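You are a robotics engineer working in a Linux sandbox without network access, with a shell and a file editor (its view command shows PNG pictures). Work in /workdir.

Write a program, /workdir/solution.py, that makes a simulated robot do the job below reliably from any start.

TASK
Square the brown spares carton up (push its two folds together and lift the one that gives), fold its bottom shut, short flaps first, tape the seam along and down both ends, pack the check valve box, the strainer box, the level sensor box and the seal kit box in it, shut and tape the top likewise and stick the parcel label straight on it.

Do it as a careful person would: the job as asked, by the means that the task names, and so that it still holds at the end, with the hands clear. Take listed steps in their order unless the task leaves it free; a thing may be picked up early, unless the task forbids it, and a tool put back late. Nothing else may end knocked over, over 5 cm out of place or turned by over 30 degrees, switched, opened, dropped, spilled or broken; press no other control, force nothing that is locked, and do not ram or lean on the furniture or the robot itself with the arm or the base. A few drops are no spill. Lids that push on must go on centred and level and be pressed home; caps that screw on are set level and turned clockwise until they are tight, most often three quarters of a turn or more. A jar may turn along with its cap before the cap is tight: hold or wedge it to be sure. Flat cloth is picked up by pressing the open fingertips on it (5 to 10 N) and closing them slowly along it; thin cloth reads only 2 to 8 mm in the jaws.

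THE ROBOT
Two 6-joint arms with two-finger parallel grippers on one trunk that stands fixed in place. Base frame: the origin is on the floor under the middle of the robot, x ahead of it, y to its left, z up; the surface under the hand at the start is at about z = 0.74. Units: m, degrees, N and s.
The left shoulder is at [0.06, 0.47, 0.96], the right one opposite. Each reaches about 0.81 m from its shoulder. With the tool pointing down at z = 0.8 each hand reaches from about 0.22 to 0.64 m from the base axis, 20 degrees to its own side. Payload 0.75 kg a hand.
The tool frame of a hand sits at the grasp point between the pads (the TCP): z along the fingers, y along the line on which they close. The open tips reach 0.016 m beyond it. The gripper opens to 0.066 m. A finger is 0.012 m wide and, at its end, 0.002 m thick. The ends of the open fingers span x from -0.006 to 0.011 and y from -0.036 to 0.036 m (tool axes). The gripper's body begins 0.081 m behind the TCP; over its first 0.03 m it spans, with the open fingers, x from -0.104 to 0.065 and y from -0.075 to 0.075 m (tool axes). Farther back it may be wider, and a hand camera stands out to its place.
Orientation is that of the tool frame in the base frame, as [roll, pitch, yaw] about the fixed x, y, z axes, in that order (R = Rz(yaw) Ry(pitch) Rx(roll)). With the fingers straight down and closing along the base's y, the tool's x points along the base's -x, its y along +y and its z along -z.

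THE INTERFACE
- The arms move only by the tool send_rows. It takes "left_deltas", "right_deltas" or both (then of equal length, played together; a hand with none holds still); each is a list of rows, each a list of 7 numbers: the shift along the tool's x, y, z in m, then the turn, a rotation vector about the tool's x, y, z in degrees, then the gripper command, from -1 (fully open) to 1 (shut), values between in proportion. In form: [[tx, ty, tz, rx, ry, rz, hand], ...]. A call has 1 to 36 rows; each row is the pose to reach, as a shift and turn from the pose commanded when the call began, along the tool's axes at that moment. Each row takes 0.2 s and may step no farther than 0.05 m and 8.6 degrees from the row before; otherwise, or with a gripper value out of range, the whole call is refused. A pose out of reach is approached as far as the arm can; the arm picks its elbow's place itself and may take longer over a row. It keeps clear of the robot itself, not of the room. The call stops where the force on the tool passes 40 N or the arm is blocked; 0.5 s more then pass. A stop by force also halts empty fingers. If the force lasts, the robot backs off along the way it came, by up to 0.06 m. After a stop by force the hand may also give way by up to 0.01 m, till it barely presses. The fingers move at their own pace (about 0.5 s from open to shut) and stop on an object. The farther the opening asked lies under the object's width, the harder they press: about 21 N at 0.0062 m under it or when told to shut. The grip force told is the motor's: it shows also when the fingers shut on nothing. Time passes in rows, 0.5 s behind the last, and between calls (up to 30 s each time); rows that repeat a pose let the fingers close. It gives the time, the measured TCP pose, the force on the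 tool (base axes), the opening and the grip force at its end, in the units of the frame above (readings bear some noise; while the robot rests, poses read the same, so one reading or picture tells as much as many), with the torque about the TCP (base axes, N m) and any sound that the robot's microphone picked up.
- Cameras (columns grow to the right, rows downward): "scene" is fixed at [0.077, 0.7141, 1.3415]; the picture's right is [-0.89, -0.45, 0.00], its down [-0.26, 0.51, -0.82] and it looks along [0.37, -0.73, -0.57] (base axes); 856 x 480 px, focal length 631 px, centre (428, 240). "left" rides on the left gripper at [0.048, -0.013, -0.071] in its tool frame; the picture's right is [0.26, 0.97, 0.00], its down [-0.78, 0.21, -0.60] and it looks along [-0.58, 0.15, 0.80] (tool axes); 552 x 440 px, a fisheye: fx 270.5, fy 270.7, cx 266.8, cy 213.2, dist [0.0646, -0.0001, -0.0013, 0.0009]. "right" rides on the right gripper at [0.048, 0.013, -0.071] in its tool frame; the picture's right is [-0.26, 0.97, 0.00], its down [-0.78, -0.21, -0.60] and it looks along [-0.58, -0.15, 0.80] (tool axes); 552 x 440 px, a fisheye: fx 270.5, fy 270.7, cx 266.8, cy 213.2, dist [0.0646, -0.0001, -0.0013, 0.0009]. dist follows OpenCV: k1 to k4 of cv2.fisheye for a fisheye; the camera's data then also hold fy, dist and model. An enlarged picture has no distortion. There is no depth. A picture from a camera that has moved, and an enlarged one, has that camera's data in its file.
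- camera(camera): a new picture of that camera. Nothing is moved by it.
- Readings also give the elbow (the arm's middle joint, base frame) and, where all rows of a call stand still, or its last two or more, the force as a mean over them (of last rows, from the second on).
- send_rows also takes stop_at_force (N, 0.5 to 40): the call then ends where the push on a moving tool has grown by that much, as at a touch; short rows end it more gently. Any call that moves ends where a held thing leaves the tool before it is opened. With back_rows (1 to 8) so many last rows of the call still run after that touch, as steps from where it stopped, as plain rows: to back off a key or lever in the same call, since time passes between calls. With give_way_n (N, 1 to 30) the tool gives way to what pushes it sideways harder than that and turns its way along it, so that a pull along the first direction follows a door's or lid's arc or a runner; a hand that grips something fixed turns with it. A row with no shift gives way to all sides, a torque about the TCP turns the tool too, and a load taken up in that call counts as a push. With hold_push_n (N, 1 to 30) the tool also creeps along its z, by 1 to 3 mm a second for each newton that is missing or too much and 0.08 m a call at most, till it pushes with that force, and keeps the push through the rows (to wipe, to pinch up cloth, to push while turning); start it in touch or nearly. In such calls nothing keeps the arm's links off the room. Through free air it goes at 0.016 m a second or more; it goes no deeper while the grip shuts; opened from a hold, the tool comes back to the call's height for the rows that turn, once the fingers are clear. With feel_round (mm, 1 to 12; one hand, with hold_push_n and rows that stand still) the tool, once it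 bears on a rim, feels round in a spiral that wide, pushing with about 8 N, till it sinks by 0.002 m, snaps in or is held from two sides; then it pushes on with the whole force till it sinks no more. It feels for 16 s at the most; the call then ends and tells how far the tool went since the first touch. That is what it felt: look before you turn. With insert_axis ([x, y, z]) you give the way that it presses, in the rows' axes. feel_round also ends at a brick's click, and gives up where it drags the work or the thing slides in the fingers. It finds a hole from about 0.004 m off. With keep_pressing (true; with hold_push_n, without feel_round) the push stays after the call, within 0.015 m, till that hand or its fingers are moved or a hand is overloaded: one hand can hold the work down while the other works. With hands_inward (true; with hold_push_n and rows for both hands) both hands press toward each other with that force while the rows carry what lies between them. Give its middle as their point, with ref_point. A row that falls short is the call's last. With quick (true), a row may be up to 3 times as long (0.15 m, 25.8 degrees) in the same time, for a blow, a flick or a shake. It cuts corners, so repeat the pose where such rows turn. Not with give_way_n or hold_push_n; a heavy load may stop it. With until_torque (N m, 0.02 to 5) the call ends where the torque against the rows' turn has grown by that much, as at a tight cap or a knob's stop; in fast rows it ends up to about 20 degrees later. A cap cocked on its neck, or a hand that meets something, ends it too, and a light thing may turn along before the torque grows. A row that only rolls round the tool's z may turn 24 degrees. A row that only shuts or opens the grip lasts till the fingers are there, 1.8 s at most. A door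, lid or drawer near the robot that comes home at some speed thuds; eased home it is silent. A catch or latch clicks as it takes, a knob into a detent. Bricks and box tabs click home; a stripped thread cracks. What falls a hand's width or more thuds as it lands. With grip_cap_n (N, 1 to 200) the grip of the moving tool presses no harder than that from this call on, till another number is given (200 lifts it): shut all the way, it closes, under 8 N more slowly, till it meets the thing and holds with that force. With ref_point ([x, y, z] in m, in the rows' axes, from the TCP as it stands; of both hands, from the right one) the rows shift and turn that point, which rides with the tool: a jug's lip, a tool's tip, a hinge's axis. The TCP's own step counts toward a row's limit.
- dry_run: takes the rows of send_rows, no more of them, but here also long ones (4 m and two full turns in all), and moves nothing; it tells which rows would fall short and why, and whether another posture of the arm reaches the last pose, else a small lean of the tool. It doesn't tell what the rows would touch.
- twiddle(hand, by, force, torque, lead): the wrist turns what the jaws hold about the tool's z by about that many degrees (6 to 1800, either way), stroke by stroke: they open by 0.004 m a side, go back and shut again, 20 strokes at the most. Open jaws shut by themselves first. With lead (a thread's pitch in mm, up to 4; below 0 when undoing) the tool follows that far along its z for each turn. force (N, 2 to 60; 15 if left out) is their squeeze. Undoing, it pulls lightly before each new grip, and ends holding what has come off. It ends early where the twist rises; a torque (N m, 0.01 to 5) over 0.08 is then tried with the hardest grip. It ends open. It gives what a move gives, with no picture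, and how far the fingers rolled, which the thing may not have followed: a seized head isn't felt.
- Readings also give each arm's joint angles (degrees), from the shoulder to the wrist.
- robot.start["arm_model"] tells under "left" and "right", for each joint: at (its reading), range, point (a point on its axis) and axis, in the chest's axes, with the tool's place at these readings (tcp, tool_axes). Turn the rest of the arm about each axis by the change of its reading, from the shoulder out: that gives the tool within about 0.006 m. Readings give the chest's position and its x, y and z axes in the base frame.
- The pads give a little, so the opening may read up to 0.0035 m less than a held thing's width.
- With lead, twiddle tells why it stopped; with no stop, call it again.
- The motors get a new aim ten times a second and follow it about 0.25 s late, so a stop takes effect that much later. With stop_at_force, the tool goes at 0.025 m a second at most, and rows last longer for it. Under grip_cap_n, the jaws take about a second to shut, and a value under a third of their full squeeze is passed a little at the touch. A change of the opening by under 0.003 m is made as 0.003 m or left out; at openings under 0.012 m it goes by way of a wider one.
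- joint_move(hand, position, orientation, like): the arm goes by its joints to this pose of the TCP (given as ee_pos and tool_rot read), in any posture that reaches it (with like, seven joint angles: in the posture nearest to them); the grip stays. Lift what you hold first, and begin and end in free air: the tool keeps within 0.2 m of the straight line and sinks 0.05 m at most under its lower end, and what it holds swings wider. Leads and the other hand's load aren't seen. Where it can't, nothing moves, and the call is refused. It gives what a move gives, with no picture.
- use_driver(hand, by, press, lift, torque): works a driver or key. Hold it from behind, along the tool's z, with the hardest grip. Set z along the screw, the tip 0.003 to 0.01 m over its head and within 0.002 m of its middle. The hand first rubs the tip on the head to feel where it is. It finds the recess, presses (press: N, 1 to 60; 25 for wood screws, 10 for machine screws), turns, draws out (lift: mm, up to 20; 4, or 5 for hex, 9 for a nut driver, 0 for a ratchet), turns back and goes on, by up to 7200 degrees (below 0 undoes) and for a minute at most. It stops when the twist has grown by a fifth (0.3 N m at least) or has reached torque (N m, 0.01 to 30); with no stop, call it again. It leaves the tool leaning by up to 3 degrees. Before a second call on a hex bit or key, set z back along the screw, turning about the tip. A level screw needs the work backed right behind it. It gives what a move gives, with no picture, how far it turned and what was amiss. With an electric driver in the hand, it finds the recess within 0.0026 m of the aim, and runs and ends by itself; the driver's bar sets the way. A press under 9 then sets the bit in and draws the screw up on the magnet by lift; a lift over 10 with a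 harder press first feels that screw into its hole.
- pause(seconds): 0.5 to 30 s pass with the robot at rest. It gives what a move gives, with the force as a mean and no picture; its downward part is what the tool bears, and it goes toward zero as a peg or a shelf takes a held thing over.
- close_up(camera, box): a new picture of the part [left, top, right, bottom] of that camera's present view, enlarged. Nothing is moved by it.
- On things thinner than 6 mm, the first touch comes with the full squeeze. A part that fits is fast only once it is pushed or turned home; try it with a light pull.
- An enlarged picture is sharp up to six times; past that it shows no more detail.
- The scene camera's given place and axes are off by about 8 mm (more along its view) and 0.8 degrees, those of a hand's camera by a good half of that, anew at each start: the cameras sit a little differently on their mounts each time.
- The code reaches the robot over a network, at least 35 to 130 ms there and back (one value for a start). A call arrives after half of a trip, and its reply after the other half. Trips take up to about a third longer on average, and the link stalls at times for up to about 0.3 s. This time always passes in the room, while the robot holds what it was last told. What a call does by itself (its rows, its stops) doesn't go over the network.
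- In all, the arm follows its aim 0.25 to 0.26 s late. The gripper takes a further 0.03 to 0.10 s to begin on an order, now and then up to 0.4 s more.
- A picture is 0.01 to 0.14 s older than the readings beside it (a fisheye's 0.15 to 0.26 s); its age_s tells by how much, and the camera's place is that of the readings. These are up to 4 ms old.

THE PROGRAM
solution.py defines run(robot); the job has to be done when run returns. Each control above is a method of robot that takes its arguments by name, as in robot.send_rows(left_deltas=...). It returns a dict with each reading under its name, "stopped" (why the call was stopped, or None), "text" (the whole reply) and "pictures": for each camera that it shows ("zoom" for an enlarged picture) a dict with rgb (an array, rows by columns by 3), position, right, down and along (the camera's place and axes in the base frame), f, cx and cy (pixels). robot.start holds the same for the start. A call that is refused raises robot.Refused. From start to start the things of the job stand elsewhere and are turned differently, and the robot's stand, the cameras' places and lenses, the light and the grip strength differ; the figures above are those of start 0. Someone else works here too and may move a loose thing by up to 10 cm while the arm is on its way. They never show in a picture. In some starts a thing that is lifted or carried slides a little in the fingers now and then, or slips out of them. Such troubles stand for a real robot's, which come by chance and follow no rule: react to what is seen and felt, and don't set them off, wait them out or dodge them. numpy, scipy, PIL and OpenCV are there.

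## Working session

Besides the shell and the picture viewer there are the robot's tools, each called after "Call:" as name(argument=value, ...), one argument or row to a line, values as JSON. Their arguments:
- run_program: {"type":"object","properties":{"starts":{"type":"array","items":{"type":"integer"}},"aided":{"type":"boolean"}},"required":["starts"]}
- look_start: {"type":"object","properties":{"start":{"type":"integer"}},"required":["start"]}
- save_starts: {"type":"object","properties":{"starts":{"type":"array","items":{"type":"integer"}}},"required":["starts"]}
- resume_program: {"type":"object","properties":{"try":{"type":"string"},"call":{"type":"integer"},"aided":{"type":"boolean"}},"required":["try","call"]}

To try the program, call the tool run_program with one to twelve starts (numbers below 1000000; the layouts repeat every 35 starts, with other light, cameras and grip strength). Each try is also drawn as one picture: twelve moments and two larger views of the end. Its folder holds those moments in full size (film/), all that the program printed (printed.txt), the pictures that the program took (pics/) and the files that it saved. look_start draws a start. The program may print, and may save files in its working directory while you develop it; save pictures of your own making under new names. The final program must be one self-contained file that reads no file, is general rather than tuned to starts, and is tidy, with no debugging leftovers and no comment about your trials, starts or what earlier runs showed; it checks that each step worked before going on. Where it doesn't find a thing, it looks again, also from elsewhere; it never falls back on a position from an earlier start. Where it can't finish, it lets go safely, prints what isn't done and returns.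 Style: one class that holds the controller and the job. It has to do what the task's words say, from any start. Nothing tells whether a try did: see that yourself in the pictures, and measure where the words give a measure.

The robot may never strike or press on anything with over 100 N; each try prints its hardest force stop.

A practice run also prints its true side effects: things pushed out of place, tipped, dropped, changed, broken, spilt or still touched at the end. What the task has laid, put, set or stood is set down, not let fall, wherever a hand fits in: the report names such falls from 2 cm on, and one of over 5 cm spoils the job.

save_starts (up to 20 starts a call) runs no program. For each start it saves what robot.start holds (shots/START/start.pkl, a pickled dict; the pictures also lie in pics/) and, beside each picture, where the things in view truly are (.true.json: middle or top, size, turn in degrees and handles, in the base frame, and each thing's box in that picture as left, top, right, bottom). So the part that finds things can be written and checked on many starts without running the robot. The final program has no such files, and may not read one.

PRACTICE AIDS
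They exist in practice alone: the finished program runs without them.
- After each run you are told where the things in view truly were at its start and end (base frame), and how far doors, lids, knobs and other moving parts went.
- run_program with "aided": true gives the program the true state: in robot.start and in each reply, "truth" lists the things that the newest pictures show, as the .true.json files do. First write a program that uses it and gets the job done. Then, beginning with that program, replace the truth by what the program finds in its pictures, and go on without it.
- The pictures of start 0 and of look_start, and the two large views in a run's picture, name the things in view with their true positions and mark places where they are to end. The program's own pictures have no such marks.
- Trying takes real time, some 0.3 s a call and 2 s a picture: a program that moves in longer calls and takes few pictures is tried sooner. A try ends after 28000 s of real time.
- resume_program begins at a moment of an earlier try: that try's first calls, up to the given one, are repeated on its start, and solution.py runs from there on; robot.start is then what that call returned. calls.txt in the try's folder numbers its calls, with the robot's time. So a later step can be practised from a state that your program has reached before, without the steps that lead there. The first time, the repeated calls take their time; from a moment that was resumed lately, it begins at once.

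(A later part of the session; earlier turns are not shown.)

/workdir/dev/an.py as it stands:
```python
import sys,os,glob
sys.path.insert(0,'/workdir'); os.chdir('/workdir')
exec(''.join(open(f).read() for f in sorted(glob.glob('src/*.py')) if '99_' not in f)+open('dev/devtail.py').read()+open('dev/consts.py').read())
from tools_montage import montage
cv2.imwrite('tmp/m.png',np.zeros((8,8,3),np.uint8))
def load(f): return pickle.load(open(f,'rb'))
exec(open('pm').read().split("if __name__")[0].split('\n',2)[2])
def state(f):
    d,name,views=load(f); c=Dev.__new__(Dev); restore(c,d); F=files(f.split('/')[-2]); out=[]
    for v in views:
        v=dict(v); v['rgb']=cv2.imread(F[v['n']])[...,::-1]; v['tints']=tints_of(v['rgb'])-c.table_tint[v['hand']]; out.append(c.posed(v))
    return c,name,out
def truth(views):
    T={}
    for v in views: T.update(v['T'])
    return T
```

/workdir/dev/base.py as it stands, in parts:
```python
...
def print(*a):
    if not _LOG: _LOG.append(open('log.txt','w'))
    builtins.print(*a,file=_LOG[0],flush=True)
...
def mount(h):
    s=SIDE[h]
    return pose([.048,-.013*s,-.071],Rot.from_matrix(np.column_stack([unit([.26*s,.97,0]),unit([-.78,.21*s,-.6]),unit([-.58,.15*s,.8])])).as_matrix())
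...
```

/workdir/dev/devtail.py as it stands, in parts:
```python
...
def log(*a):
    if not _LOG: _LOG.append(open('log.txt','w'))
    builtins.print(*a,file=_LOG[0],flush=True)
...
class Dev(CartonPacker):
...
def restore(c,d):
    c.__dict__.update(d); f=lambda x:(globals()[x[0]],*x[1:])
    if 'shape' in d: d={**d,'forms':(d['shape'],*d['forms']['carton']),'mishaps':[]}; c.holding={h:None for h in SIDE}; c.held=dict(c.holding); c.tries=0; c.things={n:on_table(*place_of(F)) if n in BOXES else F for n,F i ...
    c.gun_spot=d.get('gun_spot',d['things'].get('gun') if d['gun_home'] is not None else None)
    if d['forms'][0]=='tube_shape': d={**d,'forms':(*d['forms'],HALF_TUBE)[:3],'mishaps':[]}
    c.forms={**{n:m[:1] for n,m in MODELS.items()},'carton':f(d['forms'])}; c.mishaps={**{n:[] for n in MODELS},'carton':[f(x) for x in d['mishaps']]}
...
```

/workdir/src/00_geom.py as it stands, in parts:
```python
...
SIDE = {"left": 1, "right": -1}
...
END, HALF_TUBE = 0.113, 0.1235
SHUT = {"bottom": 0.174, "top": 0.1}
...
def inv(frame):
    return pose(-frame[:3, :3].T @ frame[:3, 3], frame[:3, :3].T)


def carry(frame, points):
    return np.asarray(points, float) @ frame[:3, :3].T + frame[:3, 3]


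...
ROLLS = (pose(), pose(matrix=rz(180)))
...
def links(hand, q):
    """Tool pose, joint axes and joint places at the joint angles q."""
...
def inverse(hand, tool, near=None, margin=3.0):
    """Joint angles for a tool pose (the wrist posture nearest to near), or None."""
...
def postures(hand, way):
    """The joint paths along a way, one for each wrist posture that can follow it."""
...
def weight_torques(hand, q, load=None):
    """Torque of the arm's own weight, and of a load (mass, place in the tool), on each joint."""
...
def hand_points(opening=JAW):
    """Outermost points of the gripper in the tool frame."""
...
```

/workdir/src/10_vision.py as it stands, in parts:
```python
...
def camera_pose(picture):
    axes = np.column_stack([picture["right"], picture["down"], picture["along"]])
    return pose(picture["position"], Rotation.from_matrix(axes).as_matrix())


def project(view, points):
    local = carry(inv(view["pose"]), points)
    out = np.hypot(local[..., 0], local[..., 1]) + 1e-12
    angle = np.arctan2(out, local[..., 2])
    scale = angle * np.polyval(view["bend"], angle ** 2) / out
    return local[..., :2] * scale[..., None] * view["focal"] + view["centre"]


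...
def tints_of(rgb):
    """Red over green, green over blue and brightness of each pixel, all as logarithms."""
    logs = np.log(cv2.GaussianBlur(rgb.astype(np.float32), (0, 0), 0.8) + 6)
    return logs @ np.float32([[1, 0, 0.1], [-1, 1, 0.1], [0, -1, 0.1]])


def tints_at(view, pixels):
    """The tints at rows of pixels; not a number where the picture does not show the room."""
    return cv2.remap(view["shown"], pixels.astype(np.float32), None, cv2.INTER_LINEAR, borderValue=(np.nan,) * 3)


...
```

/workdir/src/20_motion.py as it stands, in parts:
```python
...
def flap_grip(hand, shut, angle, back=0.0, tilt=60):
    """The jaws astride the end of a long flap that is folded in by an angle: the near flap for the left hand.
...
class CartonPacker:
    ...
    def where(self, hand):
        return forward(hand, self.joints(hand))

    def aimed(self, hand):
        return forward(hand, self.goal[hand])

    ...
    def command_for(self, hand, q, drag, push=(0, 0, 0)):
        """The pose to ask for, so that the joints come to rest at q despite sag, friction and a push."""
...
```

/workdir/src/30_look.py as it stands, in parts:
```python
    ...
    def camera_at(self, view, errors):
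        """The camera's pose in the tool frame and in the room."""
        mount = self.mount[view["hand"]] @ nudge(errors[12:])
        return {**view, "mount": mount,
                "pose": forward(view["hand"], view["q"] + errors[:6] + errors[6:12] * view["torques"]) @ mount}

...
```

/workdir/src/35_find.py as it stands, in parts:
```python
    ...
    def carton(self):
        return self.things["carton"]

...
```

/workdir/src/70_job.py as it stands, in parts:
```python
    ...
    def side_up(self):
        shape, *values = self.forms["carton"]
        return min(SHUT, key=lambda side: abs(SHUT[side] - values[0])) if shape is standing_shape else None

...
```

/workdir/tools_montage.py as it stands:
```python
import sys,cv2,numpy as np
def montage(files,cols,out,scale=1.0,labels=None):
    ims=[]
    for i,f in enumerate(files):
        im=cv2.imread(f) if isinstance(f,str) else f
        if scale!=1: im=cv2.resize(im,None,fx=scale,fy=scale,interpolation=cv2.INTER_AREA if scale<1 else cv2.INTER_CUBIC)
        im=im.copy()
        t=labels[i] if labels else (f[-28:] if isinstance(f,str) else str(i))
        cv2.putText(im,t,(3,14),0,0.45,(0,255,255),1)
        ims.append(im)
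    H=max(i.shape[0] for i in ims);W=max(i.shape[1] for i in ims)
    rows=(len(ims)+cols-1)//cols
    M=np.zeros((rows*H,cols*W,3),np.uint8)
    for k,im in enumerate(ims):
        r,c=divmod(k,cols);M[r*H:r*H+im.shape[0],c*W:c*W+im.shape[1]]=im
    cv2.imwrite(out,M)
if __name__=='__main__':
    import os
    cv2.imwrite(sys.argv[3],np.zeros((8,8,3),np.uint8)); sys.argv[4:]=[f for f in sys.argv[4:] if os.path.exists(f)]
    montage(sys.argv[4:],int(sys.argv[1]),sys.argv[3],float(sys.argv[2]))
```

```bash
cd /workdir && for s in 106 108; do echo "#### $s"; sed -n '/== shortst/,$p' runs/069_start$s/log.txt | cut -c1-150 | head -70; done
```

```text
#### 106
== shortst tries 1 call 492 t 1259 wall 1379
 [498] carto clo 56 mv 3,3,-0 form [-2, -43, -46, 86] w. B./././. T./././.
 SHORT 503 fold_lon20 left  row 1 (row 1: the arm would meet the robot's body; short by 0.006 m and 1.0 degrees)
 SHORT 505 gives2 left  row 1 (row 1: the arm would meet the robot's body; short by 0.01 m and 1.0 degrees)
 lag gives 6
 lag gives 8
 lag gives 9
 lag gives 9
 [530] carto ins 82 mv 8,11,-3 form [-1, 90, 90, 90] w. B./././. T./././.
 [532] gun clo 64 mv -1,0,0
 [541] held -43,-17,-7 [-0.8 -8.7 -1.2] roller mv 17,-4,-20 
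 ~ 545 tape_sea45 1rip
 ~ 546 tape_sea46 2rip
 ~ 550 tape_sea49 3rip
 ~ 554 tape_sea55 4rip
 ~ 558 tape_sea59 1rip
 ~ 559 tape_sea60 2rip 1snap
 ~ 562 tape_sea63 1snap
 [564] held -50,-17,-6 [-0.   0.6 -0.2] roller mv 3,-0,6 
 [573] carto ins 45/35/45/6/9/35/6/10 mv -1,-2,-1 form [-2, 94, 92, 90] w. B./././. T./././.
 [573] tape 1.00
 [575] tape 1.00
 [577] tape 0.00
 [579] gun ins 74 mv 5,6,6
 [588] carto ins 61 mv 1,2,1 form [-1, 90, 90, 90] w. B./././. T./././.
 [590] gun clo 59/54/50/59 mv 1,0,-0
 [598] held -43,-17,-7 [-1.3 -7.8 -0.8] roller mv 15,-6,-18 
 ~ 601 tape_sea45 1rip
 ~ 602 tape_sea46 1rip
 ~ 603 tape_sea47 1rip
 ~ 606 tape_sea49 3rip
 ~ 610 tape_sea55 4rip
 ~ 614 tape_sea59 1rip
 ~ 615 tape_sea60 2rip 1snap
 ~ 618 tape_sea63 1snap
 [620] held -44,-18,-6 [ 1.2 -0.5 -1.4] roller mv 1,5,-1 
 [629] carto ins 55 mv -3,-2,-1 form [-1, 91, 91, 90] w. B./././. T./././.
 [629] tape 1.00
 [631] tape 1.00
 [633] tape 0.00
 [635] gun ins 73 mv -1,6,7
 [643] carto ins 61 mv -0,1,1 form [-1, 90, 90, 90] w. B./././. T./././.
 [645] gun clo 62 mv 0,1,0
 [654] held -47,-13,-10 [-2.9 -0.9  1.6] roller mv 4,-11,-1 
 ~ 657 tape_sea45 1rip
 ~ 658 tape_sea46 2rip
 ~ 662 tape_sea49 1snap 1rip
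 ~ 666 tape_sea55 4rip
 ~ 673 tape_sea59 1rip
 ~ 674 tape_sea60 2rip 1snap
 ~ 677 tape_sea63 1snap
 [679] held -47,-13,-10 [ 1.5  0.1 -1.8] roller mv -1,7,-1 
 [688] carto ins 47/39/48/7/6/39/8/11 mv -1,-1,-1 form [-2, 94, 92, 90] w. B./././. T./././.
 [688] tape 1.00
 [690] tape 1.00
 [692] tape 0.00
 [694] gun ins 73 mv -0,4,6
 [702] carto ins 61 mv -2,1,1 form [-1, 90, 90, 90] w. B./././. T./././.
 [704] gun clo 59/59/51/44 mv -0,1,0
 [712] held -47,-14,-8 [-2.2 -1.4  1.5] roller mv 4,-10,-2 
 ~ 715 tape_sea45 1rip
 ~ 716 tape_sea46 1rip
 ~ 719 tape_sea48 1rip
 ~ 720 tape_sea49 2rip
 ~ 724 tape_sea55 4rip
 ~ 729 tape_sea59 1rip
 ~ 730 tape_sea60 2rip 1snap
 ~ 733 tape_sea63 1snap
 [735] held -53,-15,-9 [ 1.2  1.7 -1.4] roller mv -0,5,7 
 [747] carto ins 53 mv -0,-1,-1 form [-2, 90, 93, 90] w. B./././. T./././.
#### 108
== shortst tries 1 call 363 t 901 wall 1055
 [369] carto clo 61 mv 1,5,-0 form [-2, -42, -45, 86] w. B./././. T./././.
 SHORT 371 fold_lon19 left  row 9 (row 9: the arm would meet the robot's body; short by 0.01 m and 1.0 degrees)
 SHORT 372 fold_lon19 left  row 1 (row 1: the arm would meet the robot's body; short by 0.004 m and 0.0 degrees)
 TROUBLE 372 left hand out of reach, approached as far as the arm can ['shut_and2150', 'fold_lon1589', 'both1024']
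 [385] carto ins 74 mv -1,-4,-0 form [-1, -48, -42, 87] w. B./././. T./././.
 [387] gun ins 71 mv -1,1,0
 [391] carto clo 54 mv 1,3,0 form [0, -48, -44, 87] w. B./././. T./././.
 [405] carto clo 71 mv -2,-0,-1 form [-2, -41, -44, 86] w. B./././. T./././.
 lag gives 6
 lag gives 7
 lag gives 9
 lag gives 10
 [435] carto ins 84 mv 14,9,-2 form [-1, 90, 89, 90] w. B./././. T./././.
 [437] gun clo 54/55/57/53 mv 4,-3,1
 [445] held -46,-12,-6 [-2.6  0.1  2. ] roller mv -1,-11,2 
 ~ 448 tape_sea45 1rip
 ~ 449 tape_sea46 2rip
 ~ 452 tape_sea48 1rip
 ~ 453 tape_sea49 2rip
 ~ 457 tape_sea55 4rip
 ~ 462 tape_sea59 1rip
 ~ 463 tape_sea60 2rip 1snap
 ~ 466 tape_sea63 1snap
 [468] held -47,-13,-6 [ 1.8 -0.2 -1.1] roller mv 0,6,-0 
 [477] carto ins 43/33/42/10/10/33/8/11 mv 0,-3,-1 form [-2, 91, 90, 90] w. B./././. T./././.
 [477] tape 1.00
 [479] tape 1.00
 [481] tape 0.36
 [483] gun ins 71 mv -1,-2,0
 [491] carto ins 64 mv -1,3,1 form [-1, 90, 89, 90] w. B./././. T./././.
 [493] gun clo 59/44/54/63 mv 4,-0,-0
 [502] held -46,-12,-6 [-2.4 -5.6  2.1] roller mv 12,-11,-10 
 ~ 505 tape_sea45 1rip
 ~ 506 tape_sea46 2rip
 ~ 509 tape_sea48 1rip
 ~ 510 tape_sea49 2rip
 ~ 514 tape_sea55 4rip
 ~ 519 tape_sea59 1rip
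 ~ 520 tape_sea60 2rip 1snap
 ~ 523 tape_sea63 1snap
 [525] held -47,-12,-5 [ 1.  -0.6 -1.2] roller mv 1,5,-0 
 [534] carto ins 50/35/50/7/11/35/8/9 mv -1,-2,-1 form [-2, 93, 91, 90] w. B./././. T./././.
 [534] tape 1.00
 [536] tape 1.00
 [538] tape 0.36
 [540] gun ins 70 mv -1,-2,0
 [547] carto ins 63 mv 1,1,1 form [-1, 90, 90, 90] w. B./././. T./././.
 [549] gun clo 63 mv 3,-2,-0
 [555] held -47,-12,-6 [-2.6 -0.1  1.8] roller mv -1,-11,3 
 ~ 558 tape_sea45 1rip
 ~ 559 tape_sea46 2rip
 ~ 562 tape_sea48 1rip
 ~ 563 tape_sea49 2rip
 ~ 567 tape_sea55 4rip
 ~ 572 tape_sea59 1rip
 ~ 573 tape_sea60 2rip 1snap
 ~ 576 tape_sea63 1snap
 [578] held -48,-13,-5 [ 1.5 -0.4 -1. ] roller mv 1,6,-1 
 [587] carto ins 48/40/48/8/10/37/10/11 mv -2,-2,-1 form [-2, 91, 91, 90] w. B./././. T./././.
 [587] tape 1.00
 [589] tape 1.00
 [591] tape 0.18
 [593] gun ins 72 mv -0,-1,0
 [602] carto ins 63 mv 0,2,1 form [-1, 90, 90, 90] w. B./././. T./././.
 [604] gun clo 59/42/57/54 mv 4,-0,0
 [612] held -45,-12,-5 [-2.9 -2.3  2.1] roller mv 3,-12,-2 
 ~ 615 tape_sea45 1rip
 ~ 616 tape_sea46 2rip
 ~ 619 tape_sea48 1rip
```

```bash
cd /workdir && for s in 116 121 138; do echo "#### $s"; grep -E "STOP|SHORT" runs/069_start$s/log.txt | cut -c1-150; sed -n '/== upright/,$p' runs/069_start$s/log.txt | cut -c1-150 | head -42; done
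```

```text
#### 116
 STOP 272 splay_lo11 stopped in row 3 (right hand): the force on the tool passed its limit at 40 N (the readings are from after the
== upright tries 1 call 270 t 676 wall 849
 STOP 272 splay_lo11 stopped in row 3 (right hand): the force on the tool passed its limit at 40 N (the readings are from after the
 [279] carto clo 57 mv -1,-0,0 form [-1, 0, -4, -2] w. B./././. T./././.
 [291] carto ins 77 mv -1,-5,1 form [0, -33, -37, 0] w. B./././. T./././.
== splay tries 1 call 291 t 731 wall 909
 [294] carto ins 73 mv 2,2,-1 form [1, -31, -38, -1] w. B./././. T./././.
 [296] check clo 73 mv 0,-0,0
 [301] check con 74 mv -0,0,-0
 lag take_b 26
 TROUBLE 305 the fingers missed the check valve box ['pack_box2170', 'pack1780', 'take_box1681']
 [311] carto ins 77 mv -2,0,1 form [0, -31, -37, 1] w. B./././. T./././.
 [319] check is_ 70 mv -1,2,2
 [319] strai is_ 60 mv 1,1,-0
 [319] level is_ 49/28/49/8/5/29/43/14 mv 1,1,1
 [319] seal  is_ 39 mv -0,0,1
 [322] check ins 61 mv 1,-2,-0
 [324] carto ins 75 mv 3,-1,-1 form [1, -31, -38, -1] w. B./././. T./././.
 [326] check clo 74 mv 1,2,-0
 [331] check con 74 mv 0,0,-0
 lag take_b 26
 TROUBLE 335 the fingers missed the check valve box ['pack_box2170', 'pack1780', 'take_box1681']
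 [341] carto ins 77 mv -3,0,0 form [0, -31, -37, 1] w. B./././. T./././.
 [349] check is_ 61 mv -2,7,2
 [349] strai is_ 60 mv -0,-0,-1
 [349] level is_ 53 mv -0,-1,-0
 [349] seal  is_ 33 mv -1,0,-1
 [352] check ins 61 mv 1,-1,-0
 [354] carto ins 74 mv 4,1,-0 form [1, -31, -38, -1] w. B./././. T./././.
 [356] check clo 75 mv 0,2,0
 [361] check con 74 mv 0,0,-1
 lag take_b 25
 TROUBLE 365 the fingers missed the check valve box ['pack_box2170', 'pack1780', 'take_box1681']
 [371] carto ins 78 mv -5,-1,1 form [0, -31, -39, 1] w. B./././. T./././.
 [379] check is_ 70 mv -1,1,-0
 [379] strai is_ 66 mv 0,-0,-0
 [379] level is_ 50/26/49/8/5/31/41/17 mv 0,1,-0
 [379] seal  is_ 34 mv 1,-0,1
 [382] check ins 61 mv 0,-1,-0
 [384] carto ins 73 mv 3,-0,-1 form [0, -31, -38, 0] w. B./././. T./././.
 [386] check clo 66 mv 0,1,1
 [391] check con 75 mv -0,1,-1
 lag take_b 26
#### 121
 STOP 238 tape_sea62 stopped in row 3 (right hand): the force on the tool passed its limit at 40 N (the readings are from after the
== upright tries 1 call 298 t 734 wall 865
 [302] carto clo 65 mv -1,-3,0 form [-3, 0, -3, 0] w. B./././. T./././.
 [314] carto ins 83 mv -0,-2,1 form [-3, -36, -44, 0] w. B./././. T./././.
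== splay tries 1 call 314 t 776 wall 908
 [317] carto ins 75 mv 1,1,-1 form [-3, -34, -42, 2] w. B./././. T./././.
 [319] check clo 75 mv 1,-2,-0
 [324] check con 70 mv -0,0,0
 lag take_b 10
 TROUBLE 328 the fingers missed the check valve box ['pack_box2170', 'pack1780', 'take_box1681']
 [334] carto ins 82 mv -1,0,0 form [-3, -35, -43, 0] w. B./././. T./././.
 [342] check is_ 68 mv 2,-1,0
 [342] strai is_ 62 mv -2,2,-1
 [342] level is_ 70 mv 3,2,-0
 [342] seal  is_ 26/26/4/8 mv 1,-0,-2
 [345] check ins 77 mv -3,1,-0
 [347] carto ins 76 mv 0,-1,-0 form [-3, -34, -42, 1] w. B./././. T./././.
 [349] check clo 75 mv 1,-0,-0
 [354] check con 69 mv 0,0,-0
 lag take_b 10
 TROUBLE 358 the fingers missed the check valve box ['pack_box2170', 'pack1780', 'take_box1681']
 [364] carto ins 85 mv 0,0,0 form [-2, -35, -41, 1] w. B./././. T./././.
 [372] check is_ 68 mv 1,-1,1
 [372] strai is_ 64 mv 1,1,-0
 [372] level is_ 65 mv 1,2,-2
 [372] seal  is_ 30/29/6/4 mv -1,0,1
 [375] check ins 78 mv -2,2,-1
 [377] carto ins 77 mv 1,-1,-0 form [-3, -34, -42, 2] w. B./././. T./././.
 [379] check clo 74 mv -0,-0,0
 [384] check con 69 mv 1,-0,-0
 lag take_b 10
 TROUBLE 388 the fingers missed the check valve box ['pack_box2170', 'pack1780', 'take_box1681']
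 [394] carto ins 84 mv -1,1,0 form [-2, -35, -42, 1] w. B./././. T./././.
 [402] check is_ 69 mv 2,-0,1
 [402] strai is_ 64 mv -1,-1,0
 [402] level is_ 62 mv -1,-2,2
 [402] seal  is_ 31/31/4/6 mv 1,0,-1
 [405] check ins 79 mv -2,1,-0
 [407] carto ins 76 mv 1,-1,-0 form [-3, -34, -42, 1] w. B./././. T./././.
 [409] check clo 74 mv -1,-0,-0
 [414] check con 70 mv 1,-0,-0
 lag take_b 10
 TROUBLE 418 the fingers missed the check valve box ['pack_box2170', 'pack1780', 'take_box1681']
#### 138
 STOP 236 tape_sea62 stopped in row 3 (right hand): the force on the tool passed its limit at 40 N (the readings are from after the
== upright tries 1 call 296 t 707 wall 845
 [300] carto clo 57 mv 1,-1,0 form [1, -1, -2, 1] w. B./././. T./././.
 [312] carto ins 78 mv -1,-6,1 form [0, -38, -42, 0] w. B./././. T./././.
== splay tries 1 call 312 t 749 wall 896
 [315] carto ins 70 mv 0,2,-0 form [0, -35, -40, 2] w. B./././. T./././.
 [317] check clo 75 mv -2,-1,1
 [322] check con 51/30/51/4/13/15/54/15 mv 1,0,-0
 lag take_b 7
 lag releas 18
 TROUBLE 338 the check valve box did not get to its place ['pack_box2170', 'pack1796', 'release_1689']
 lag releas 9
 [357] carto ins 79 mv -0,-1,0 form [0, -37, -41, 1] w. B./././. T./././.
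 [365] check is_ 60 mv -2,-8,0
 [365] strai is_ 66 mv -0,1,-0
 [365] level is_ 59 mv 2,-1,0
 [365] seal  is_ 20/18/20/3/0/25/14/24 mv 8,10,-4
 [368] check ins 78 mv -1,0,0
 [370] carto ins 69 mv 1,1,-0 form [0, -35, -40, 2] w. B./././. T./././.
 [372] check clo 74 mv 0,-2,-0
 [377] check con 61 mv 1,0,-0
 lag take_b 7
 lag releas 17
 TROUBLE 393 the check valve box did not get to its place ['pack_box2170', 'pack1796', 'release_1689']
 lag releas 8
 [412] carto ins 79 mv -1,0,1 form [0, -36, -41, 2] w. B./././. T./././.
 [420] check is_ 64 mv 1,-9,0
 [420] strai is_ 66 mv 0,0,-1
 [420] level is_ 62 mv -0,-0,1
 [420] seal  is_ 25/19/25/15/16/20/3/0 mv -1,-0,1
 [423] check ins 78 mv -1,-0,0
 [425] carto ins 69 mv 1,-0,-0 form [0, -35, -40, 2] w. B./././. T./././.
 [427] check clo 77 mv 1,-1,0
 [432] check con 60 mv 1,-0,-1
 lag take_b 7
 lag releas 14
 [452] strai ins 55 mv -0,-1,2
 [454] carto ins 68 mv 0,0,-0 form [0, -34, -40, 2] w. B./././. T./././.
 [456] strai clo 60 mv 0,-0,-1
 [461] strai con 58 mv 0,-1,0
 lag take_b 4
 lag releas 21
 TROUBLE 477 the strainer box did not get to its place ['pack_box2170', 'pack1796', 'release_1689']
```

```bash
cd /workdir && cat > tmp/a3.py <<'EOF'
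exec(open('dev/an.py').read())
for run in sys.argv[1:]:
  o=[];last=None
  for f in sorted(glob.glob(f'runs/{run}/r0*.pkl')):
    d,name,views=load(f); c=Dev.__new__(Dev); restore(c,d); n=int(f.split('/')[-1][1:5])
    if n==last or n>420: continue
    last=n
    o.append(f"{n}:"+'/'.join(f"{1000*np.linalg.norm((c.where(h)-c.aimed(h))[:3,3]):.0f}" for h in SIDE))
  print(run,*o)
EOF
export OMP_NUM_THREADS=1; timeout 100 python3 tmp/a3.py 069_start116 069_start121 069_start138 069_start106 069_start108 069_start105; sed -n 268,282p runs/069_start116/calls.txt | cut -c1-250
```

```text
069_start116 10:3/1 49:9/1 51:2/3 53:2/3 64:3/4 71:4/5 73:2/5 76:1/5 91:3/1 100:3/1 122:3/2 125:3/0 129:3/1 142:2/2 146:1/1 155:1/3 159:1/2 184:2/1 186:2/1 193:2/1 216:8/3 225:2/2 231:2/1 233:2/1 240:2/2 256:1/1 259:2/0 270:1/2 279:48/1 291:39/2 294:39/1 296:29/1 301:12/1 311:36/1 319:34/1 322:19/2 324:39/2 326:28/2 331:12/2 341:36/2 349:35/2 352:20/1 354:36/2 356:29/2 361:11/2 371:35/2 379:34/1 382:20/1 384:35/1 386:30/2 391:12/2 401:36/2 409:34/1 412:20/1 414:36/1 416:30/2
069_start121 10:3/2 45:3/2 47:2/2 49:2/2 60:3/3 62:1/3 73:2/3 80:5/1 83:2/5 92:5/3 94:2/3 99:3/2 115:3/3 126:2/4 145:3/1 148:4/3 159:3/2 163:1/3 173:3/3 177:3/3 205:4/2 207:4/2 217:4/1 243:35/8 253:35/4 259:34/2 261:34/1 265:38/3 281:29/4 284:31/3 298:29/2 302:35/3 314:29/3 317:28/2 319:22/2 324:12/2 334:28/3 342:24/2 345:17/2 347:28/2 349:27/2 354:10/2 364:27/1 372:23/3 375:17/2 377:27/3 379:24/2 384:9/2 394:30/2 402:26/3 405:17/4 407:28/3 409:21/3 414:10/3
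069_start138 10:3/3 49:3/3 51:2/2 53:2/2 64:3/3 67:2/4 78:2/8 88:2/3 90:1/2 93:1/2 107:3/2 118:2/4 138:2/2 141:2/3 145:2/1 159:2/2 163:1/2 176:1/4 180:2/2 205:2/3 207:3/2 215:3/1 241:34/10 251:33/3 257:33/2 259:33/2 263:34/4 279:28/5 282:30/2 296:25/4 300:31/3 312:26/2 315:26/1 317:20/1 322:6/1 357:24/2 365:22/2 368:13/2 370:25/1 372:19/2 377:7/1 412:26/3 420:22/1
069_start106 10:1/3 49:12/2 51:2/1 53:1/1 66:2/3 75:3/3 93:5/2 97:1/1 121:3/1 125:2/2 147:2/1 151:1/2 160:2/3 178:2/1 182:1/3 201:3/3 205:1/2 216:3/3 235:1/1 238:1/1 249:2/2 253:1/2 264:2/3 268:2/1 294:5/1 296:5/1 298:5/4 300:5/1 307:5/2 330:6/1 342:2/3 348:2/1 350:1/3 354:1/2 368:4/3 371:3/2 382:3/3 386:1/3 396:1/3 399:2/2 401:2/3 403:2/3 415:3/4 417:1/4 419:1/4
069_start108 10:1/2 52:3/3 54:1/2 59:2/2 70:2/2 72:1/2 84:2/3 93:2/4 111:1/1 114:2/4 125:2/2 129:2/1 141:1/1 146:2/1 171:2/2 173:2/2 181:2/2 204:7/1 213:0/2 219:1/2 221:2/2 228:3/2 243:1/4 246:1/1 250:1/1 263:2/3 267:1/1 277:0/1 280:2/2 282:3/2 285:1/2 296:2/2 298:2/3 300:2/3 312:4/3 314:2/4 316:2/4 329:4/4 331:1/4 333:1/4 347:3/2 351:2/1 363:1/3 369:1/4 385:2/1 387:2/3 391:1/2 405:1/3
069_start105 10:1/1 44:7/3 46:2/2 49:2/1 60:1/1 65:1/1 79:7/1 81:1/1 97:2/1 108:2/5 128:3/2 131:3/2 135:2/2 149:1/3 153:2/3 164:2/1 168:3/1 195:4/2 197:4/1 205:3/1 229:5/0 238:2/3 244:2/3 246:2/3 253:3/2 269:7/4 272:0/1 284:2/1 288:4/5 298:2/1 301:2/2 303:1/2 306:1/2 320:3/3 322:2/4 324:2/4 336:5/4 338:1/5 340:1/5 352:4/5 354:2/5 358:1/5 373:3/2 377:2/1 390:1/4 396:2/2
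268 673.4 s camera
269 676.8 s send_rows
270 676.9 s camera
271 679.8 s send_rows
272 681.1 s send_rows
273 688.9 s send_rows
274 696.6 s send_rows
275 697.6 s send_rows
276 698.4 s joint_move
277 699.3 s send_rows
278 699.4 s camera
279 699.4 s camera
280 701.9 s send_rows
281 703.0 s send_rows
282 704.0 s send_rows
```

```bash
cd /workdir && ./pm 069_start106 2 0.9 575 577 && cp tmp/m.png tmp/m1.png && ./pm 069_start108 2 0.9 479 481 && python3 -c "
import cv2,numpy as np
cv2.imwrite('tmp/m.png',np.vstack([cv2.imread('tmp/m1.png'),cv2.imread('tmp/m.png')]))"; grep -h "tape [01]" runs/069_start1{05,07,12,26,32,36}/log.txt | awk '{printf "%s ", $3}'
```

```text
1.00 1.00 1.00 1.00 1.00 1.00 1.00 1.00 1.00 1.00 1.00 1.00 1.00 1.00 1.00 0.00 0.00 0.00 1.00 1.00 1.00 1.00 1.00 1.00 1.00 1.00 1.00 1.00 1.00 1.00 1.00 1.00 1.00 1.00 1.00 1.00 1.00 1.00 0.91 
```

View /workdir/tmp/m.png

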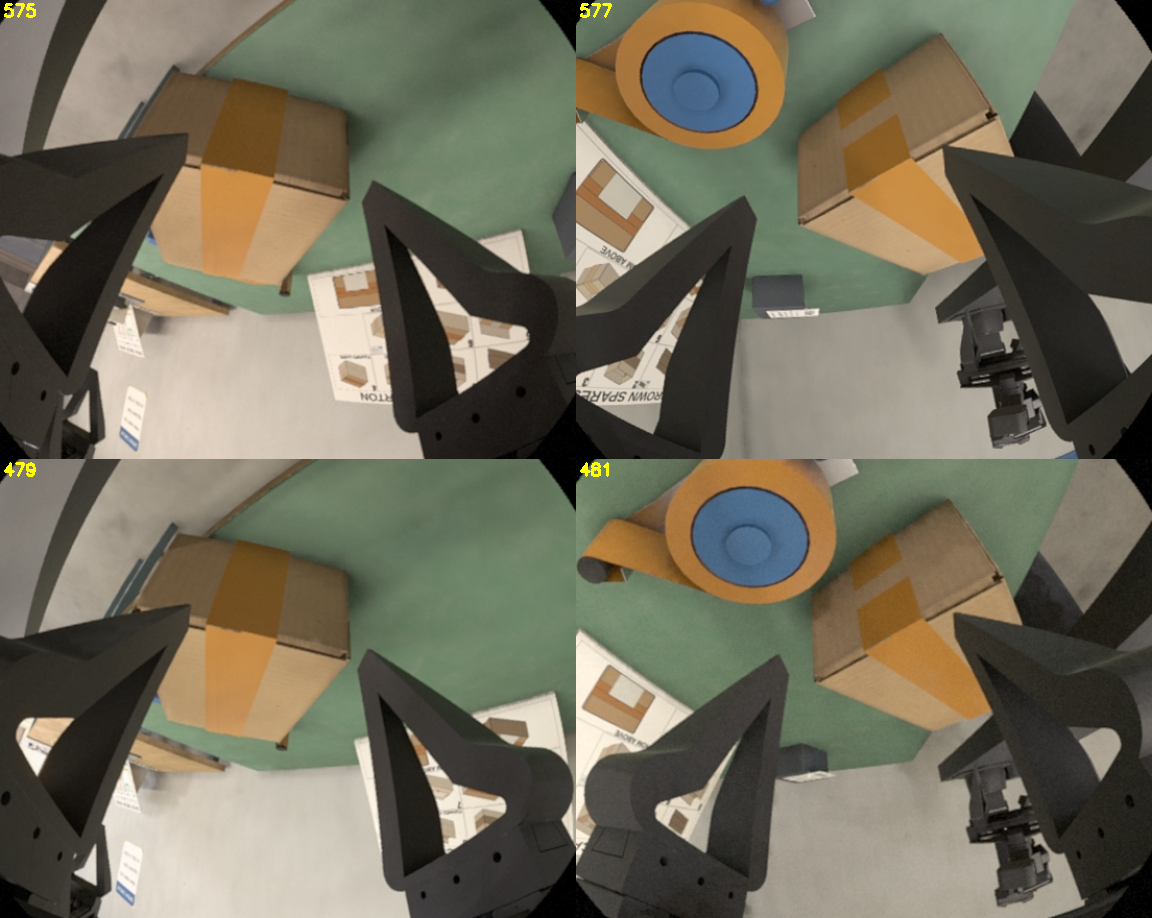

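```bash
cd /workdir && cat > tmp/a4.py <<'EOF'
exec(open('dev/an.py').read())
import json,re
def endviews(run):
    L=open(f'runs/{run}/log.txt').read(); F=files(run)
    ns=[int(n) for n in re.findall(r'\[(\d+)\] tape',L)]
    for k in range(0,min(len(ns),9),3):
        c,name,views=state(f'runs/{run}/r{ns[k]:04d}cart.pkl'); side=c.side_up(); shut=SHUT[side]
        for n,(hand,s) in zip(ns[k+1:k+3],SIDE.items()):
            J=json.load(open(F[n][:-4]+'.json')); J=J.get('camera',J)
            P=camera_pose(J); tool=P@inv(c.mount[hand]); 
            qs=[p[0] for p in postures(hand,[tool])]; q=min(qs,key=lambda q:abs(q[3]))
            v=dict(views[hand=='right']); rgb=cv2.imread(F[n])[...,::-1]
            v.update(q=q,torques=weight_torques(hand,q),tints=tints_of(rgb)-c.table_tint[hand],other=v['other']); v=c.camera_at(v,c.errors[hand]); v['shown']=v['tints']
            D=np.arange(-0.004,0.1,0.002)
            pts=carry(c.carton,np.array([[(s*END,y,shut-d) for d in D] for y in (-.006,.006,.05)]))
            t=tints_at(v,project(v,pts))
            on=t[:2,:,1].mean(0)>0.33
            print(run[9:],side[:3],hand[0],''.join('#' if x else '.' for x in on),'tape',np.median(t[:2,8:18],(0,1)).round(2),'card',np.median(t[2,8:18],0).round(2))
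for s in (105,106,107,108,112,126,132,136): endviews(f'069_start{s}')
EOF
export OMP_NUM_THREADS=1; timeout 200 python3 tmp/a4.py
```

```text
105 bot l ################################.................... tape [ 0.63  0.73 -0.17] card [ 0.45  0.15 -0.09]
105 bot r #########################........................... tape [ 0.64  0.69 -0.13] card [ 0.43  0.12 -0.03]
105 top l #################################################### tape [ 0.62  0.7  -0.15] card [ 0.43  0.15 -0.09]
105 top r #########################.........################## tape [ 0.64  0.72 -0.14] card [ 0.42  0.12 -0.04]
106 bot l #################################................... tape [ 0.64  0.68 -0.16] card [ 0.44  0.12 -0.08]
106 bot r ###########################......................... tape [ 0.65  0.72 -0.14] card [ 0.44  0.15 -0.03]
106 top l #################################################### tape [ 0.65  0.68 -0.19] card [ 0.35 -0.02 -0.28]
106 top r ##########################..........################ tape [ 0.68  0.83 -0.18] card [ 0.44  0.14 -0.07]
106 top l #################################################### tape [ 0.65  0.66 -0.18] card [ 0.38  0.05 -0.21]
106 top r ##########################..........################ tape [ 0.68  0.84 -0.18] card [ 0.45  0.14 -0.07]
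107 bot l #################................................... tape [ 0.64  0.64 -0.2 ] card [ 0.46  0.18 -0.13]
107 bot r ###########.##################################...... tape [ 0.64  0.65 -0.07] card [0.43 0.11 0.03]
107 top l ###############################################..... tape [ 0.62  0.61 -0.22] card [ 0.45  0.19 -0.17]
107 top r #################################################### tape [ 0.66  0.72 -0.15] card [ 0.44  0.1  -0.02]
108 bot l ####################################................ tape [ 0.64  0.58 -0.15] card [ 0.44  0.13 -0.07]
108 bot r ##########################.......................... tape [ 0.64  0.74 -0.16] card [0.43 0.06 0.  ]
108 top l #################################################### tape [ 0.65  0.62 -0.16] card [ 0.45  0.13 -0.09]
108 top r ##########################..........################ tape [ 0.69  0.81 -0.16] card [ 0.44  0.07 -0.03]
108 top l #################################################### tape [ 0.65  0.61 -0.15] card [ 0.45  0.13 -0.08]
108 top r ############################..........############## tape [ 0.7   0.83 -0.19] card [ 0.44  0.08 -0.06]
112 bot l ###################################................. tape [ 0.63  0.56 -0.18] card [ 0.45  0.14 -0.12]
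112 bot r ###########################......................... tape [ 0.64  0.75 -0.17] card [ 0.42  0.11 -0.03]
112 top l .........................########################### tape [ 0.45  0.14 -0.09] card [ 0.45  0.13 -0.1 ]
112 top r .....................................############### tape [ 0.42  0.09 -0.05] card [ 0.42  0.1  -0.05]
112 top l #################################################### tape [ 0.64  0.6  -0.15] card [ 0.45  0.13 -0.09]
112 top r ############################..........############## tape [ 0.63  0.74 -0.17] card [ 0.42  0.09 -0.05]
126 bot l ##################################.................. tape [ 0.61  0.57 -0.15] card [ 0.44  0.12 -0.07]
126 bot r ##########################.......................... tape [ 0.64  0.68 -0.1 ] card [0.41 0.12 0.01]
126 top l #################################################### tape [ 0.6   0.57 -0.18] card [ 0.44  0.11 -0.12]
126 top r #########################..........################# tape [ 0.65  0.72 -0.12] card [ 0.44  0.12 -0.02]
132 bot l ####################################................ tape [ 0.61  0.59 -0.14] card [ 0.42  0.13 -0.07]
132 bot r ########################............................ tape [ 0.65  0.75 -0.18] card [ 0.43  0.12 -0.06]
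132 top l #################################################### tape [ 0.62  0.64 -0.15] card [ 0.44  0.15 -0.09]
132 top r ########################..........################## tape [ 0.65  0.73 -0.19] card [ 0.42  0.1  -0.07]
136 bot l #################################................... tape [ 0.6   0.6  -0.22] card [ 0.44  0.16 -0.14]
136 bot r ###########################......................... tape [ 0.65  0.73 -0.13] card [ 0.44  0.14 -0.02]
136 top l #################################################### tape [ 0.62  0.64 -0.24] card [ 0.44  0.16 -0.17]
136 top r ##########################.........################# tape [ 0.64  0.76 -0.2 ] card [ 0.43  0.15 -0.1 ]
```

```bash
cd /workdir && cat > tmp/a5.py <<'EOF'
exec(open('dev/an.py').read())
import re
for run in sorted(glob.glob('runs/069_*')):
    L=open(run+'/log.txt').read()
    if '== shortst' not in L: continue
    L=L[L.index('== shortst'):]
    for m in list(re.finditer(r'\[(\d+)\] carto clo',L))[:2]:
        n=int(m[1]); d,name,views=load(f'{run}/r{n:04d}cart.pkl'); c=Dev.__new__(Dev); restore(c,d)
        a=c.forms['carton'][3]
        if a>-10: continue
        T=inv(c.carton)@c.aimed('left'); tilt=min((60,68,52,76,44),key=lambda t:np.linalg.norm(flap_grip('left',.1,a,0,t)[:3,2]-T[:3,2]))
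        roll=min(ROLLS,key=lambda r:np.linalg.norm((flap_grip('left',.1,a,0,tilt)@r-T)[:3,:3]))
        G=c.carton@flap_grip('left',.1,a,0,tilt)@roll; q=inverse('left',G,c.goal['left'],-360)
        C=c.command_for('left',q,np.ones(6)*.5); P=carry(C,hand_points(.05)); lo=P[P[:,2].argmin()]
        Q=P[(P[:,0]<.22)]; _,_,pl=links('left',q)
        print(run[9:],n,round(a),tilt,roll is ROLLS[1],q.round(),'low',lo.round(3),'minx',P[P[:,0].argmin()].round(3),'wrist',pl[3].round(3),'SHORT' in L[m.end():m.end()+200])
EOF
export OMP_NUM_THREADS=1; timeout 200 python3 tmp/a5.py; grep -h SHORT runs/06[4-9]*/log.txt | cut -c1-140 | sed 's/SHORT [0-9]*//' | sort | uniq -c | sort -rn | head -20
```

```text
start105 396 -45 52 True [ 81.  17. 138.  43. -44. -71.] low [0.211 0.054 0.842] minx [0.054 0.184 0.969] wrist [0.103 0.201 0.958] False
start106 498 -48 76 True [ 60.  29. 136. -18. -66. -44.] low [0.181 0.11  0.819] minx [0.114 0.138 0.961] wrist [0.2   0.231 0.902] True
start107 404 -47 52 True [ 78.  18. 136.  38. -44. -71.] low [0.149 0.11  0.843] minx [0.066 0.179 0.961] wrist [0.12  0.195 0.955] False
start108 369 -48 76 True [ 63.  29. 136. -14. -67. -46.] low [0.246 0.113 0.817] minx [0.113 0.129 0.963] wrist [0.185 0.226 0.902] True
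start108 391 -48 60 False [ 72.  22. 136.  11. -49. 124.] low [0.243 0.164 0.813] minx [0.097 0.197 0.946] wrist [0.149 0.203 0.936] False
start112 410 -48 52 True [ 81.  23. 129.  45. -43. -77.] low [0.153 0.081 0.838] minx [0.062 0.14  0.954] wrist [0.112 0.16  0.95 ] False
start126 397 -50 52 True [ 82.  19. 139.  42. -49. -72.] low [0.142 0.129 0.833] minx [0.05  0.189 0.949] wrist [0.099 0.207 0.946] False
start132 363 -49 44 True [  91.   24.  122. -106.   45.   83.] low [ 0.181 -0.     0.842] minx [0.007 0.1   0.973] wrist [0.055 0.123 0.963] False
start132 382 -22 52 True [ 77.  16. 127.  33. -20. -51.] low [0.172 0.097 0.865] minx [0.089 0.143 1.027] wrist [0.133 0.158 0.994] False
start136 448 -45 52 True [ 79.  22. 127.  46. -39. -76.] low [0.156 0.079 0.845] minx [0.072 0.137 0.968] wrist [0.119 0.153 0.96 ] False
      1   varied_v13 left  row 14 (row 14: the arm can't take that pose from this posture; short by 0.007 m and 2.0 d
      1   slide_fl10 left  row 9 (row 9: the arm can't take that pose from this posture; short by 0.004 m and 3.0 deg
      1   look_at6 left  row 8 (row 8: the arm can't take that pose from this posture; short by 0.009 m and 2.0 deg
      1   look_at6 left  row 1 (row 1: the arm can't take that pose from this posture; short by 0.03 m and 6.0 degr
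      1   lay_down16 left  row 16 (row 16: the arm can't take that pose from this posture; short by 0.014 m and 6.0 d
      1   lay_down16 left  row 16 (row 16: the arm can't take that pose from this posture; short by 0.005 m and 3.0 d
      1   lay_down16 left  row 1 (row 1: the arm can't take that pose from this posture; short by 0.01 m and 4.0 degr
      1   gives2 left  row 1 (row 1: the arm would meet the robot's body; short by 0.01 m and 1.0 degrees)
      1   fold_lon20 left  row 1 (row 1: the arm would meet the robot's body; short by 0.006 m and 1.0 degrees)
      1   fold_lon19 left  row 9 (row 9: the arm would meet the robot's body; short by 0.01 m and 1.0 degrees)
      1   fold_lon19 left  row 1 (row 1: the arm would meet the robot's body; short by 0.004 m and 0.0 degrees)
      1   fold_lon18 left  row 10 (row 10: the arm can't take that pose from this posture; short by 0.011 m and 3.0 d
      1   fold_lon18 left  row 1 (row 1: the arm can't take that pose from this posture; short by 0.021 m and 4.0 deg
      1   fold_lon12 left  row 15 (row 15: the arm can't take that pose from this posture; short by 0.006 m and 6.0 d
      1   fold_lon12 left  row 1 (row 1: the arm can't take that pose from this posture; short by 0.006 m and 5.0 deg
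```

```bash
cd /workdir && sed -n '/== survey/,$p' runs/069_start123/log.txt | cut -c1-170 | head -40; echo; sed -n '/== splay/,/== pack/p' runs/069_start136/log.txt | cut -c1-120 | grep -E "lag|TROU|level"; echo; grep -B8 -A12 TROUBLE runs/069_start132/log.txt | cut -c1-120; grep -E "TROU|STOP" runs/069_start112/log.txt | cut -c1-150
```

```text
== survey tries 1 call 44 t 92 wall 137
 places [(0.33, -0.2, 91), (0.3, -0.2, 93), (0.3, -0.06, 100)] edge 0.212
 [46] seal  clo 48 mv 4,-2,1
 [48] seal  con 33 mv -1,0,0
 lag take_b 1
 lag releas 2
 [59] check clo 66 mv 0,3,-4
 [65] check ins 67 mv 0,0,-1
 [67] check clo 75 mv -1,2,-0
 [71] check con 72 mv 1,1,0
 lag take_b 2
 lag releas 1
 [85] carto clo 83 mv -0,2,1
 [94] carto clo 79 mv -1,-7,-0
 [115] carto ins 84 mv -35,4,-0 form [92] w. B./././. T./././.
== square tries 1 call 115 t 254 wall 304
 [118] carto clo 38/38/28/34/52/49/22/41/27/39/17/4/22/26/5/3 mv 13,-56,-2 form [69] w. B./././. T./././.
 [122] carto ins 85 mv -2,1,0 form [92] w. B./././. T./././.
 STOP 129 stand_up27 stopped in row 11 (left hand): the force on the tool passed its limit at 40 N (the readings are from after the
 STOP 130 stand_up27 stopped in row 22 (left hand): the force on the tool passed its limit at 40 N (the readings are from after the
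 TROUBLE 130 stopped in row 22 (left hand): the force on the tool passed its limit  ['stand_tu2133', 'stand_up1484', 'glide2318']
 STOP 133 withdraw2 stopped in row 5 (left hand): the force on the tool passed its limit at 40 N (the readings are from after the 
 [139] carto ins 43/6/88/88/14 mv 61,-9,-8 form [90] w. B./././. T./././.
 [143] carto ins 85 mv 1,-0,-0 form [90] w. B./././. T./././.
 [146] carto clo 56 mv 5,-18,7 form [78] w. B./././. T./././.
 [150] carto ins 84 mv -0,1,-0 form [90] w. B./././. T./././.
 [164] carto ins 7/2/14/7/7/6/10/6 NO form [0, 0, 0, 0] w. B./././. T./././.
 [168] carto ins 20/5/17/10/7/5/8/7 NO form [0, 0, 0, 0] w. B./././. T./././.
 [176] carto ins 4/10/13/16/11/5/7/13 mv 52,-33,-50 form [1, -5, -3, -3] w. B./././. T./././.
 [180] carto ins 11/5/13/8/10/4/11/12 NO form [1, -5, -3, -3] w. B./././. T./././.
 TROUBLE 180 the carton is nowhere to be seen ['stands2136', 'inspect1210']
 [186] carto ins 11/4/15/10/8/4/7/13 NO form [1, -5, -3, -3] w. B./././. T./././.
 [190] carto ins 9/11/13/9/4/7/8/8 NO form [1, -5, -3, -3] w. B./././. T./././.
 [198] carto ins 14/6/29/14/2/21/6/8 mv 20,-5,-46 form [-3, -5, -3, -3] w. B./././. T./././.
 [202] carto ins 6/13/6/6/7/2/3/3 NO form [-3, -5, -3, -3] w. B./././. T./././.
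 TROUBLE 202 the carton is nowhere to be seen ['stand_tu2129', 'is_squar2125', 'inspect1210']
 [208] carto ins 7/13/7/6/8/2/2/4 NO form [-3, -5, -3, -3] w. B./././. T./././.
 [212] carto ins 8/15/10/3/11/8/12/7 NO form [-3, -5, -3, -3] w. B./././. T./././.
 [220] carto ins 26/21/5/18/13/15/14/6 mv -1,1,-2 form [-3, -5, -3, -3] w. B./././. T./././.
 [224] carto ins 6/14/6/4/4/3/2/2 NO form [-3, -5, -3, -3] w. B./././. T./././.

 lag take_b 1
 lag releas 1
 lag take_b 1
 lag releas 2
 [336] level clo 64 mv -1,1,0
 [340] level con 50/19/50/5/1/13/20/24 mv 1,0,-0
 lag take_b 1
 lag releas 16
 TROUBLE 355 the level sensor box did not get to its place ['pack_box2170', 'pack1796', 'release_1689']
 lag releas 4
 [382] level is_ 60 mv -0,1,1
 [385] level ins 61 mv 3,-3,1
 [389] level clo 61 mv -1,4,-1
 [391] level con 46/10/46/20/9/12/24/4 mv 1,-0,-0
 lag take_b 2
 lag releas 5
 lag take_b 2
 lag releas 10
 [426] in level True

 [342] in level True
 [342] in seal  True
== pack tries 1 call 342 t 833 wall 1002
 [346] carto clo 70 mv -1,0,-0 form [-2, -48, -44, 4] w. B./././. T./././.
 [359] carto ins 75 mv 1,-1,1 form [-2, -49, -43, 86] w. B./././. T./././.
== shortst tries 1 call 359 t 897 wall 1081
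 [363] carto clo 52/41/33/28/20/55 mv 2,1,0 form [-3, -41, -42, 86] w. B./././. T./././.
 lag gives 3
 TROUBLE 370 the long flaps jam ['shut_and2150', 'fold_lon1600']
 [376] carto ins 65 mv -4,1,-1 form [-3, -22, -23, 85] w. B./././. T./././.
 [378] gun ins 73 mv -0,-1,-0
 [382] carto clo 62 mv 2,-2,-1 form [-2, -18, -20, 85] w. B./././. T./././.
 [396] carto clo 62 mv 3,3,1 form [-3, -20, -22, 86] w. B./././. T./././.
 lag gives 5
 lag gives 7
 lag gives 8
 lag gives 8
 [423] carto ins 85 mv 3,3,-3 form [-2, 90, 90, 90] w. B./././. T./././.
 [425] gun clo 64 mv 1,-1,-0
 [433] held -46,-13,-6 [-2.9  0.6  1.7] roller mv -2,-12,3 
 ~ 436 tape_sea45 1rip
 STOP 278 take_box23 stopped in row 6 (left hand): the held thing left the tool; the commanded pose is now the measured one
 TROUBLE 278 stopped in row 6 (left hand): the held thing left the tool; the comman ['pack_box2170', 'pack1780', 'take_box1683']
 STOP 451 take_gun10 stopped in row 6 (right hand): the held thing left the tool; the commanded pose is now the measured one
 TROUBLE 451 stopped in row 6 (right hand): the held thing left the tool; the comma ['shut_and2157', 'take_gun1838', 'glide2318']
```

```bash
cd /workdir && for d in runs/069_start1{05,06,07,08,12,26,32,36} runs/067_start{62,67,69,70}; do echo -n "$d: "; sed -n '/== splay/,/== pack/p' $d/log.txt | grep -E "lag releas|carto ins" | sed -E 's/ lag releas /R/; s/.*mv ([^ ]*) .*/[\1]/' | tr '\n' ' '; echo; done; for s in 105 107 126 132 136; do f=$(ls runs/069_start$s/r*in.pkl | tail -1); echo $f; done; ls runs/069_start105/pics | tail -3
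```

```text
runs/069_start105: [-0,1,-0] R6 [0,1,-0] R1 [-1,-0,0] R4 [-5,1,0] R5 [-0,-2,0] 
runs/069_start106: [1,2,0] R2 [0,1,0] R5 [-1,0,-0] R4 [0,1,-0] R8 [-1,-3,-0] 
runs/069_start107: [1,3,-0] R2 [0,-0,0] R1 R1 [-1,1,-0] R5 [0,-2,-0] R6 [-1,-1,0] 
runs/069_start108: [-1,0,-0] R2 [1,1,0] R2 [-0,0,-0] R4 [-4,1,0] R5 [-1,-3,-0] 
runs/069_start112: [0,3,-0] [-2,0,0] [2,1,-0] R2 [-1,-0,0] R2 [0,-0,0] R5 [-3,2,-0] R8 [-1,-2,0] 
runs/069_start126: [0,2,-1] R3 [1,-0,-0] R2 [0,1,-0] R6 [-1,-2,0] R3 [-2,-0,0] 
runs/069_start132: [1,1,-0] R5 [2,1,0] R1 [0,-1,-0] R3 [1,0,1] R6 [-3,-0,-0] 
runs/069_start136: [1,1,-0] R1 [0,1,-0] R2 [0,-0,-0] R16 R4 [-7,-0,1] [1,2,-0] R5 [-1,-0,-0] R10 [-1,-2,-0] 
runs/067_start62: [1,1,-0] R5 [1,1,-0] R1 [-1,-1,0] R4 [1,1,-0] R2 [-2,-1,0] 
runs/067_start67: [2,1,0] R1 [1,-0,0] R2 [-0,-1,-0] R5 [-1,0,-0] R3 [-2,-1,-0] 
runs/067_start69: [1,2,0] R1 [1,-1,0] R1 [0,1,-0] R4 [0,-2,-0] R5 [-2,-1,0] 
runs/067_start70: [-0,1,-0] R0 [1,-0,-0] R1 [1,1,-0] R2 [1,2,0] R5 [0,-1,0] 
runs/069_start105/r0373in.pkl
runs/069_start107/r0381in.pkl
runs/069_start126/r0374in.pkl
runs/069_start132/r0342in.pkl
runs/069_start136/r0426in.pkl
568_right.png
570_right.json
570_right.png
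```

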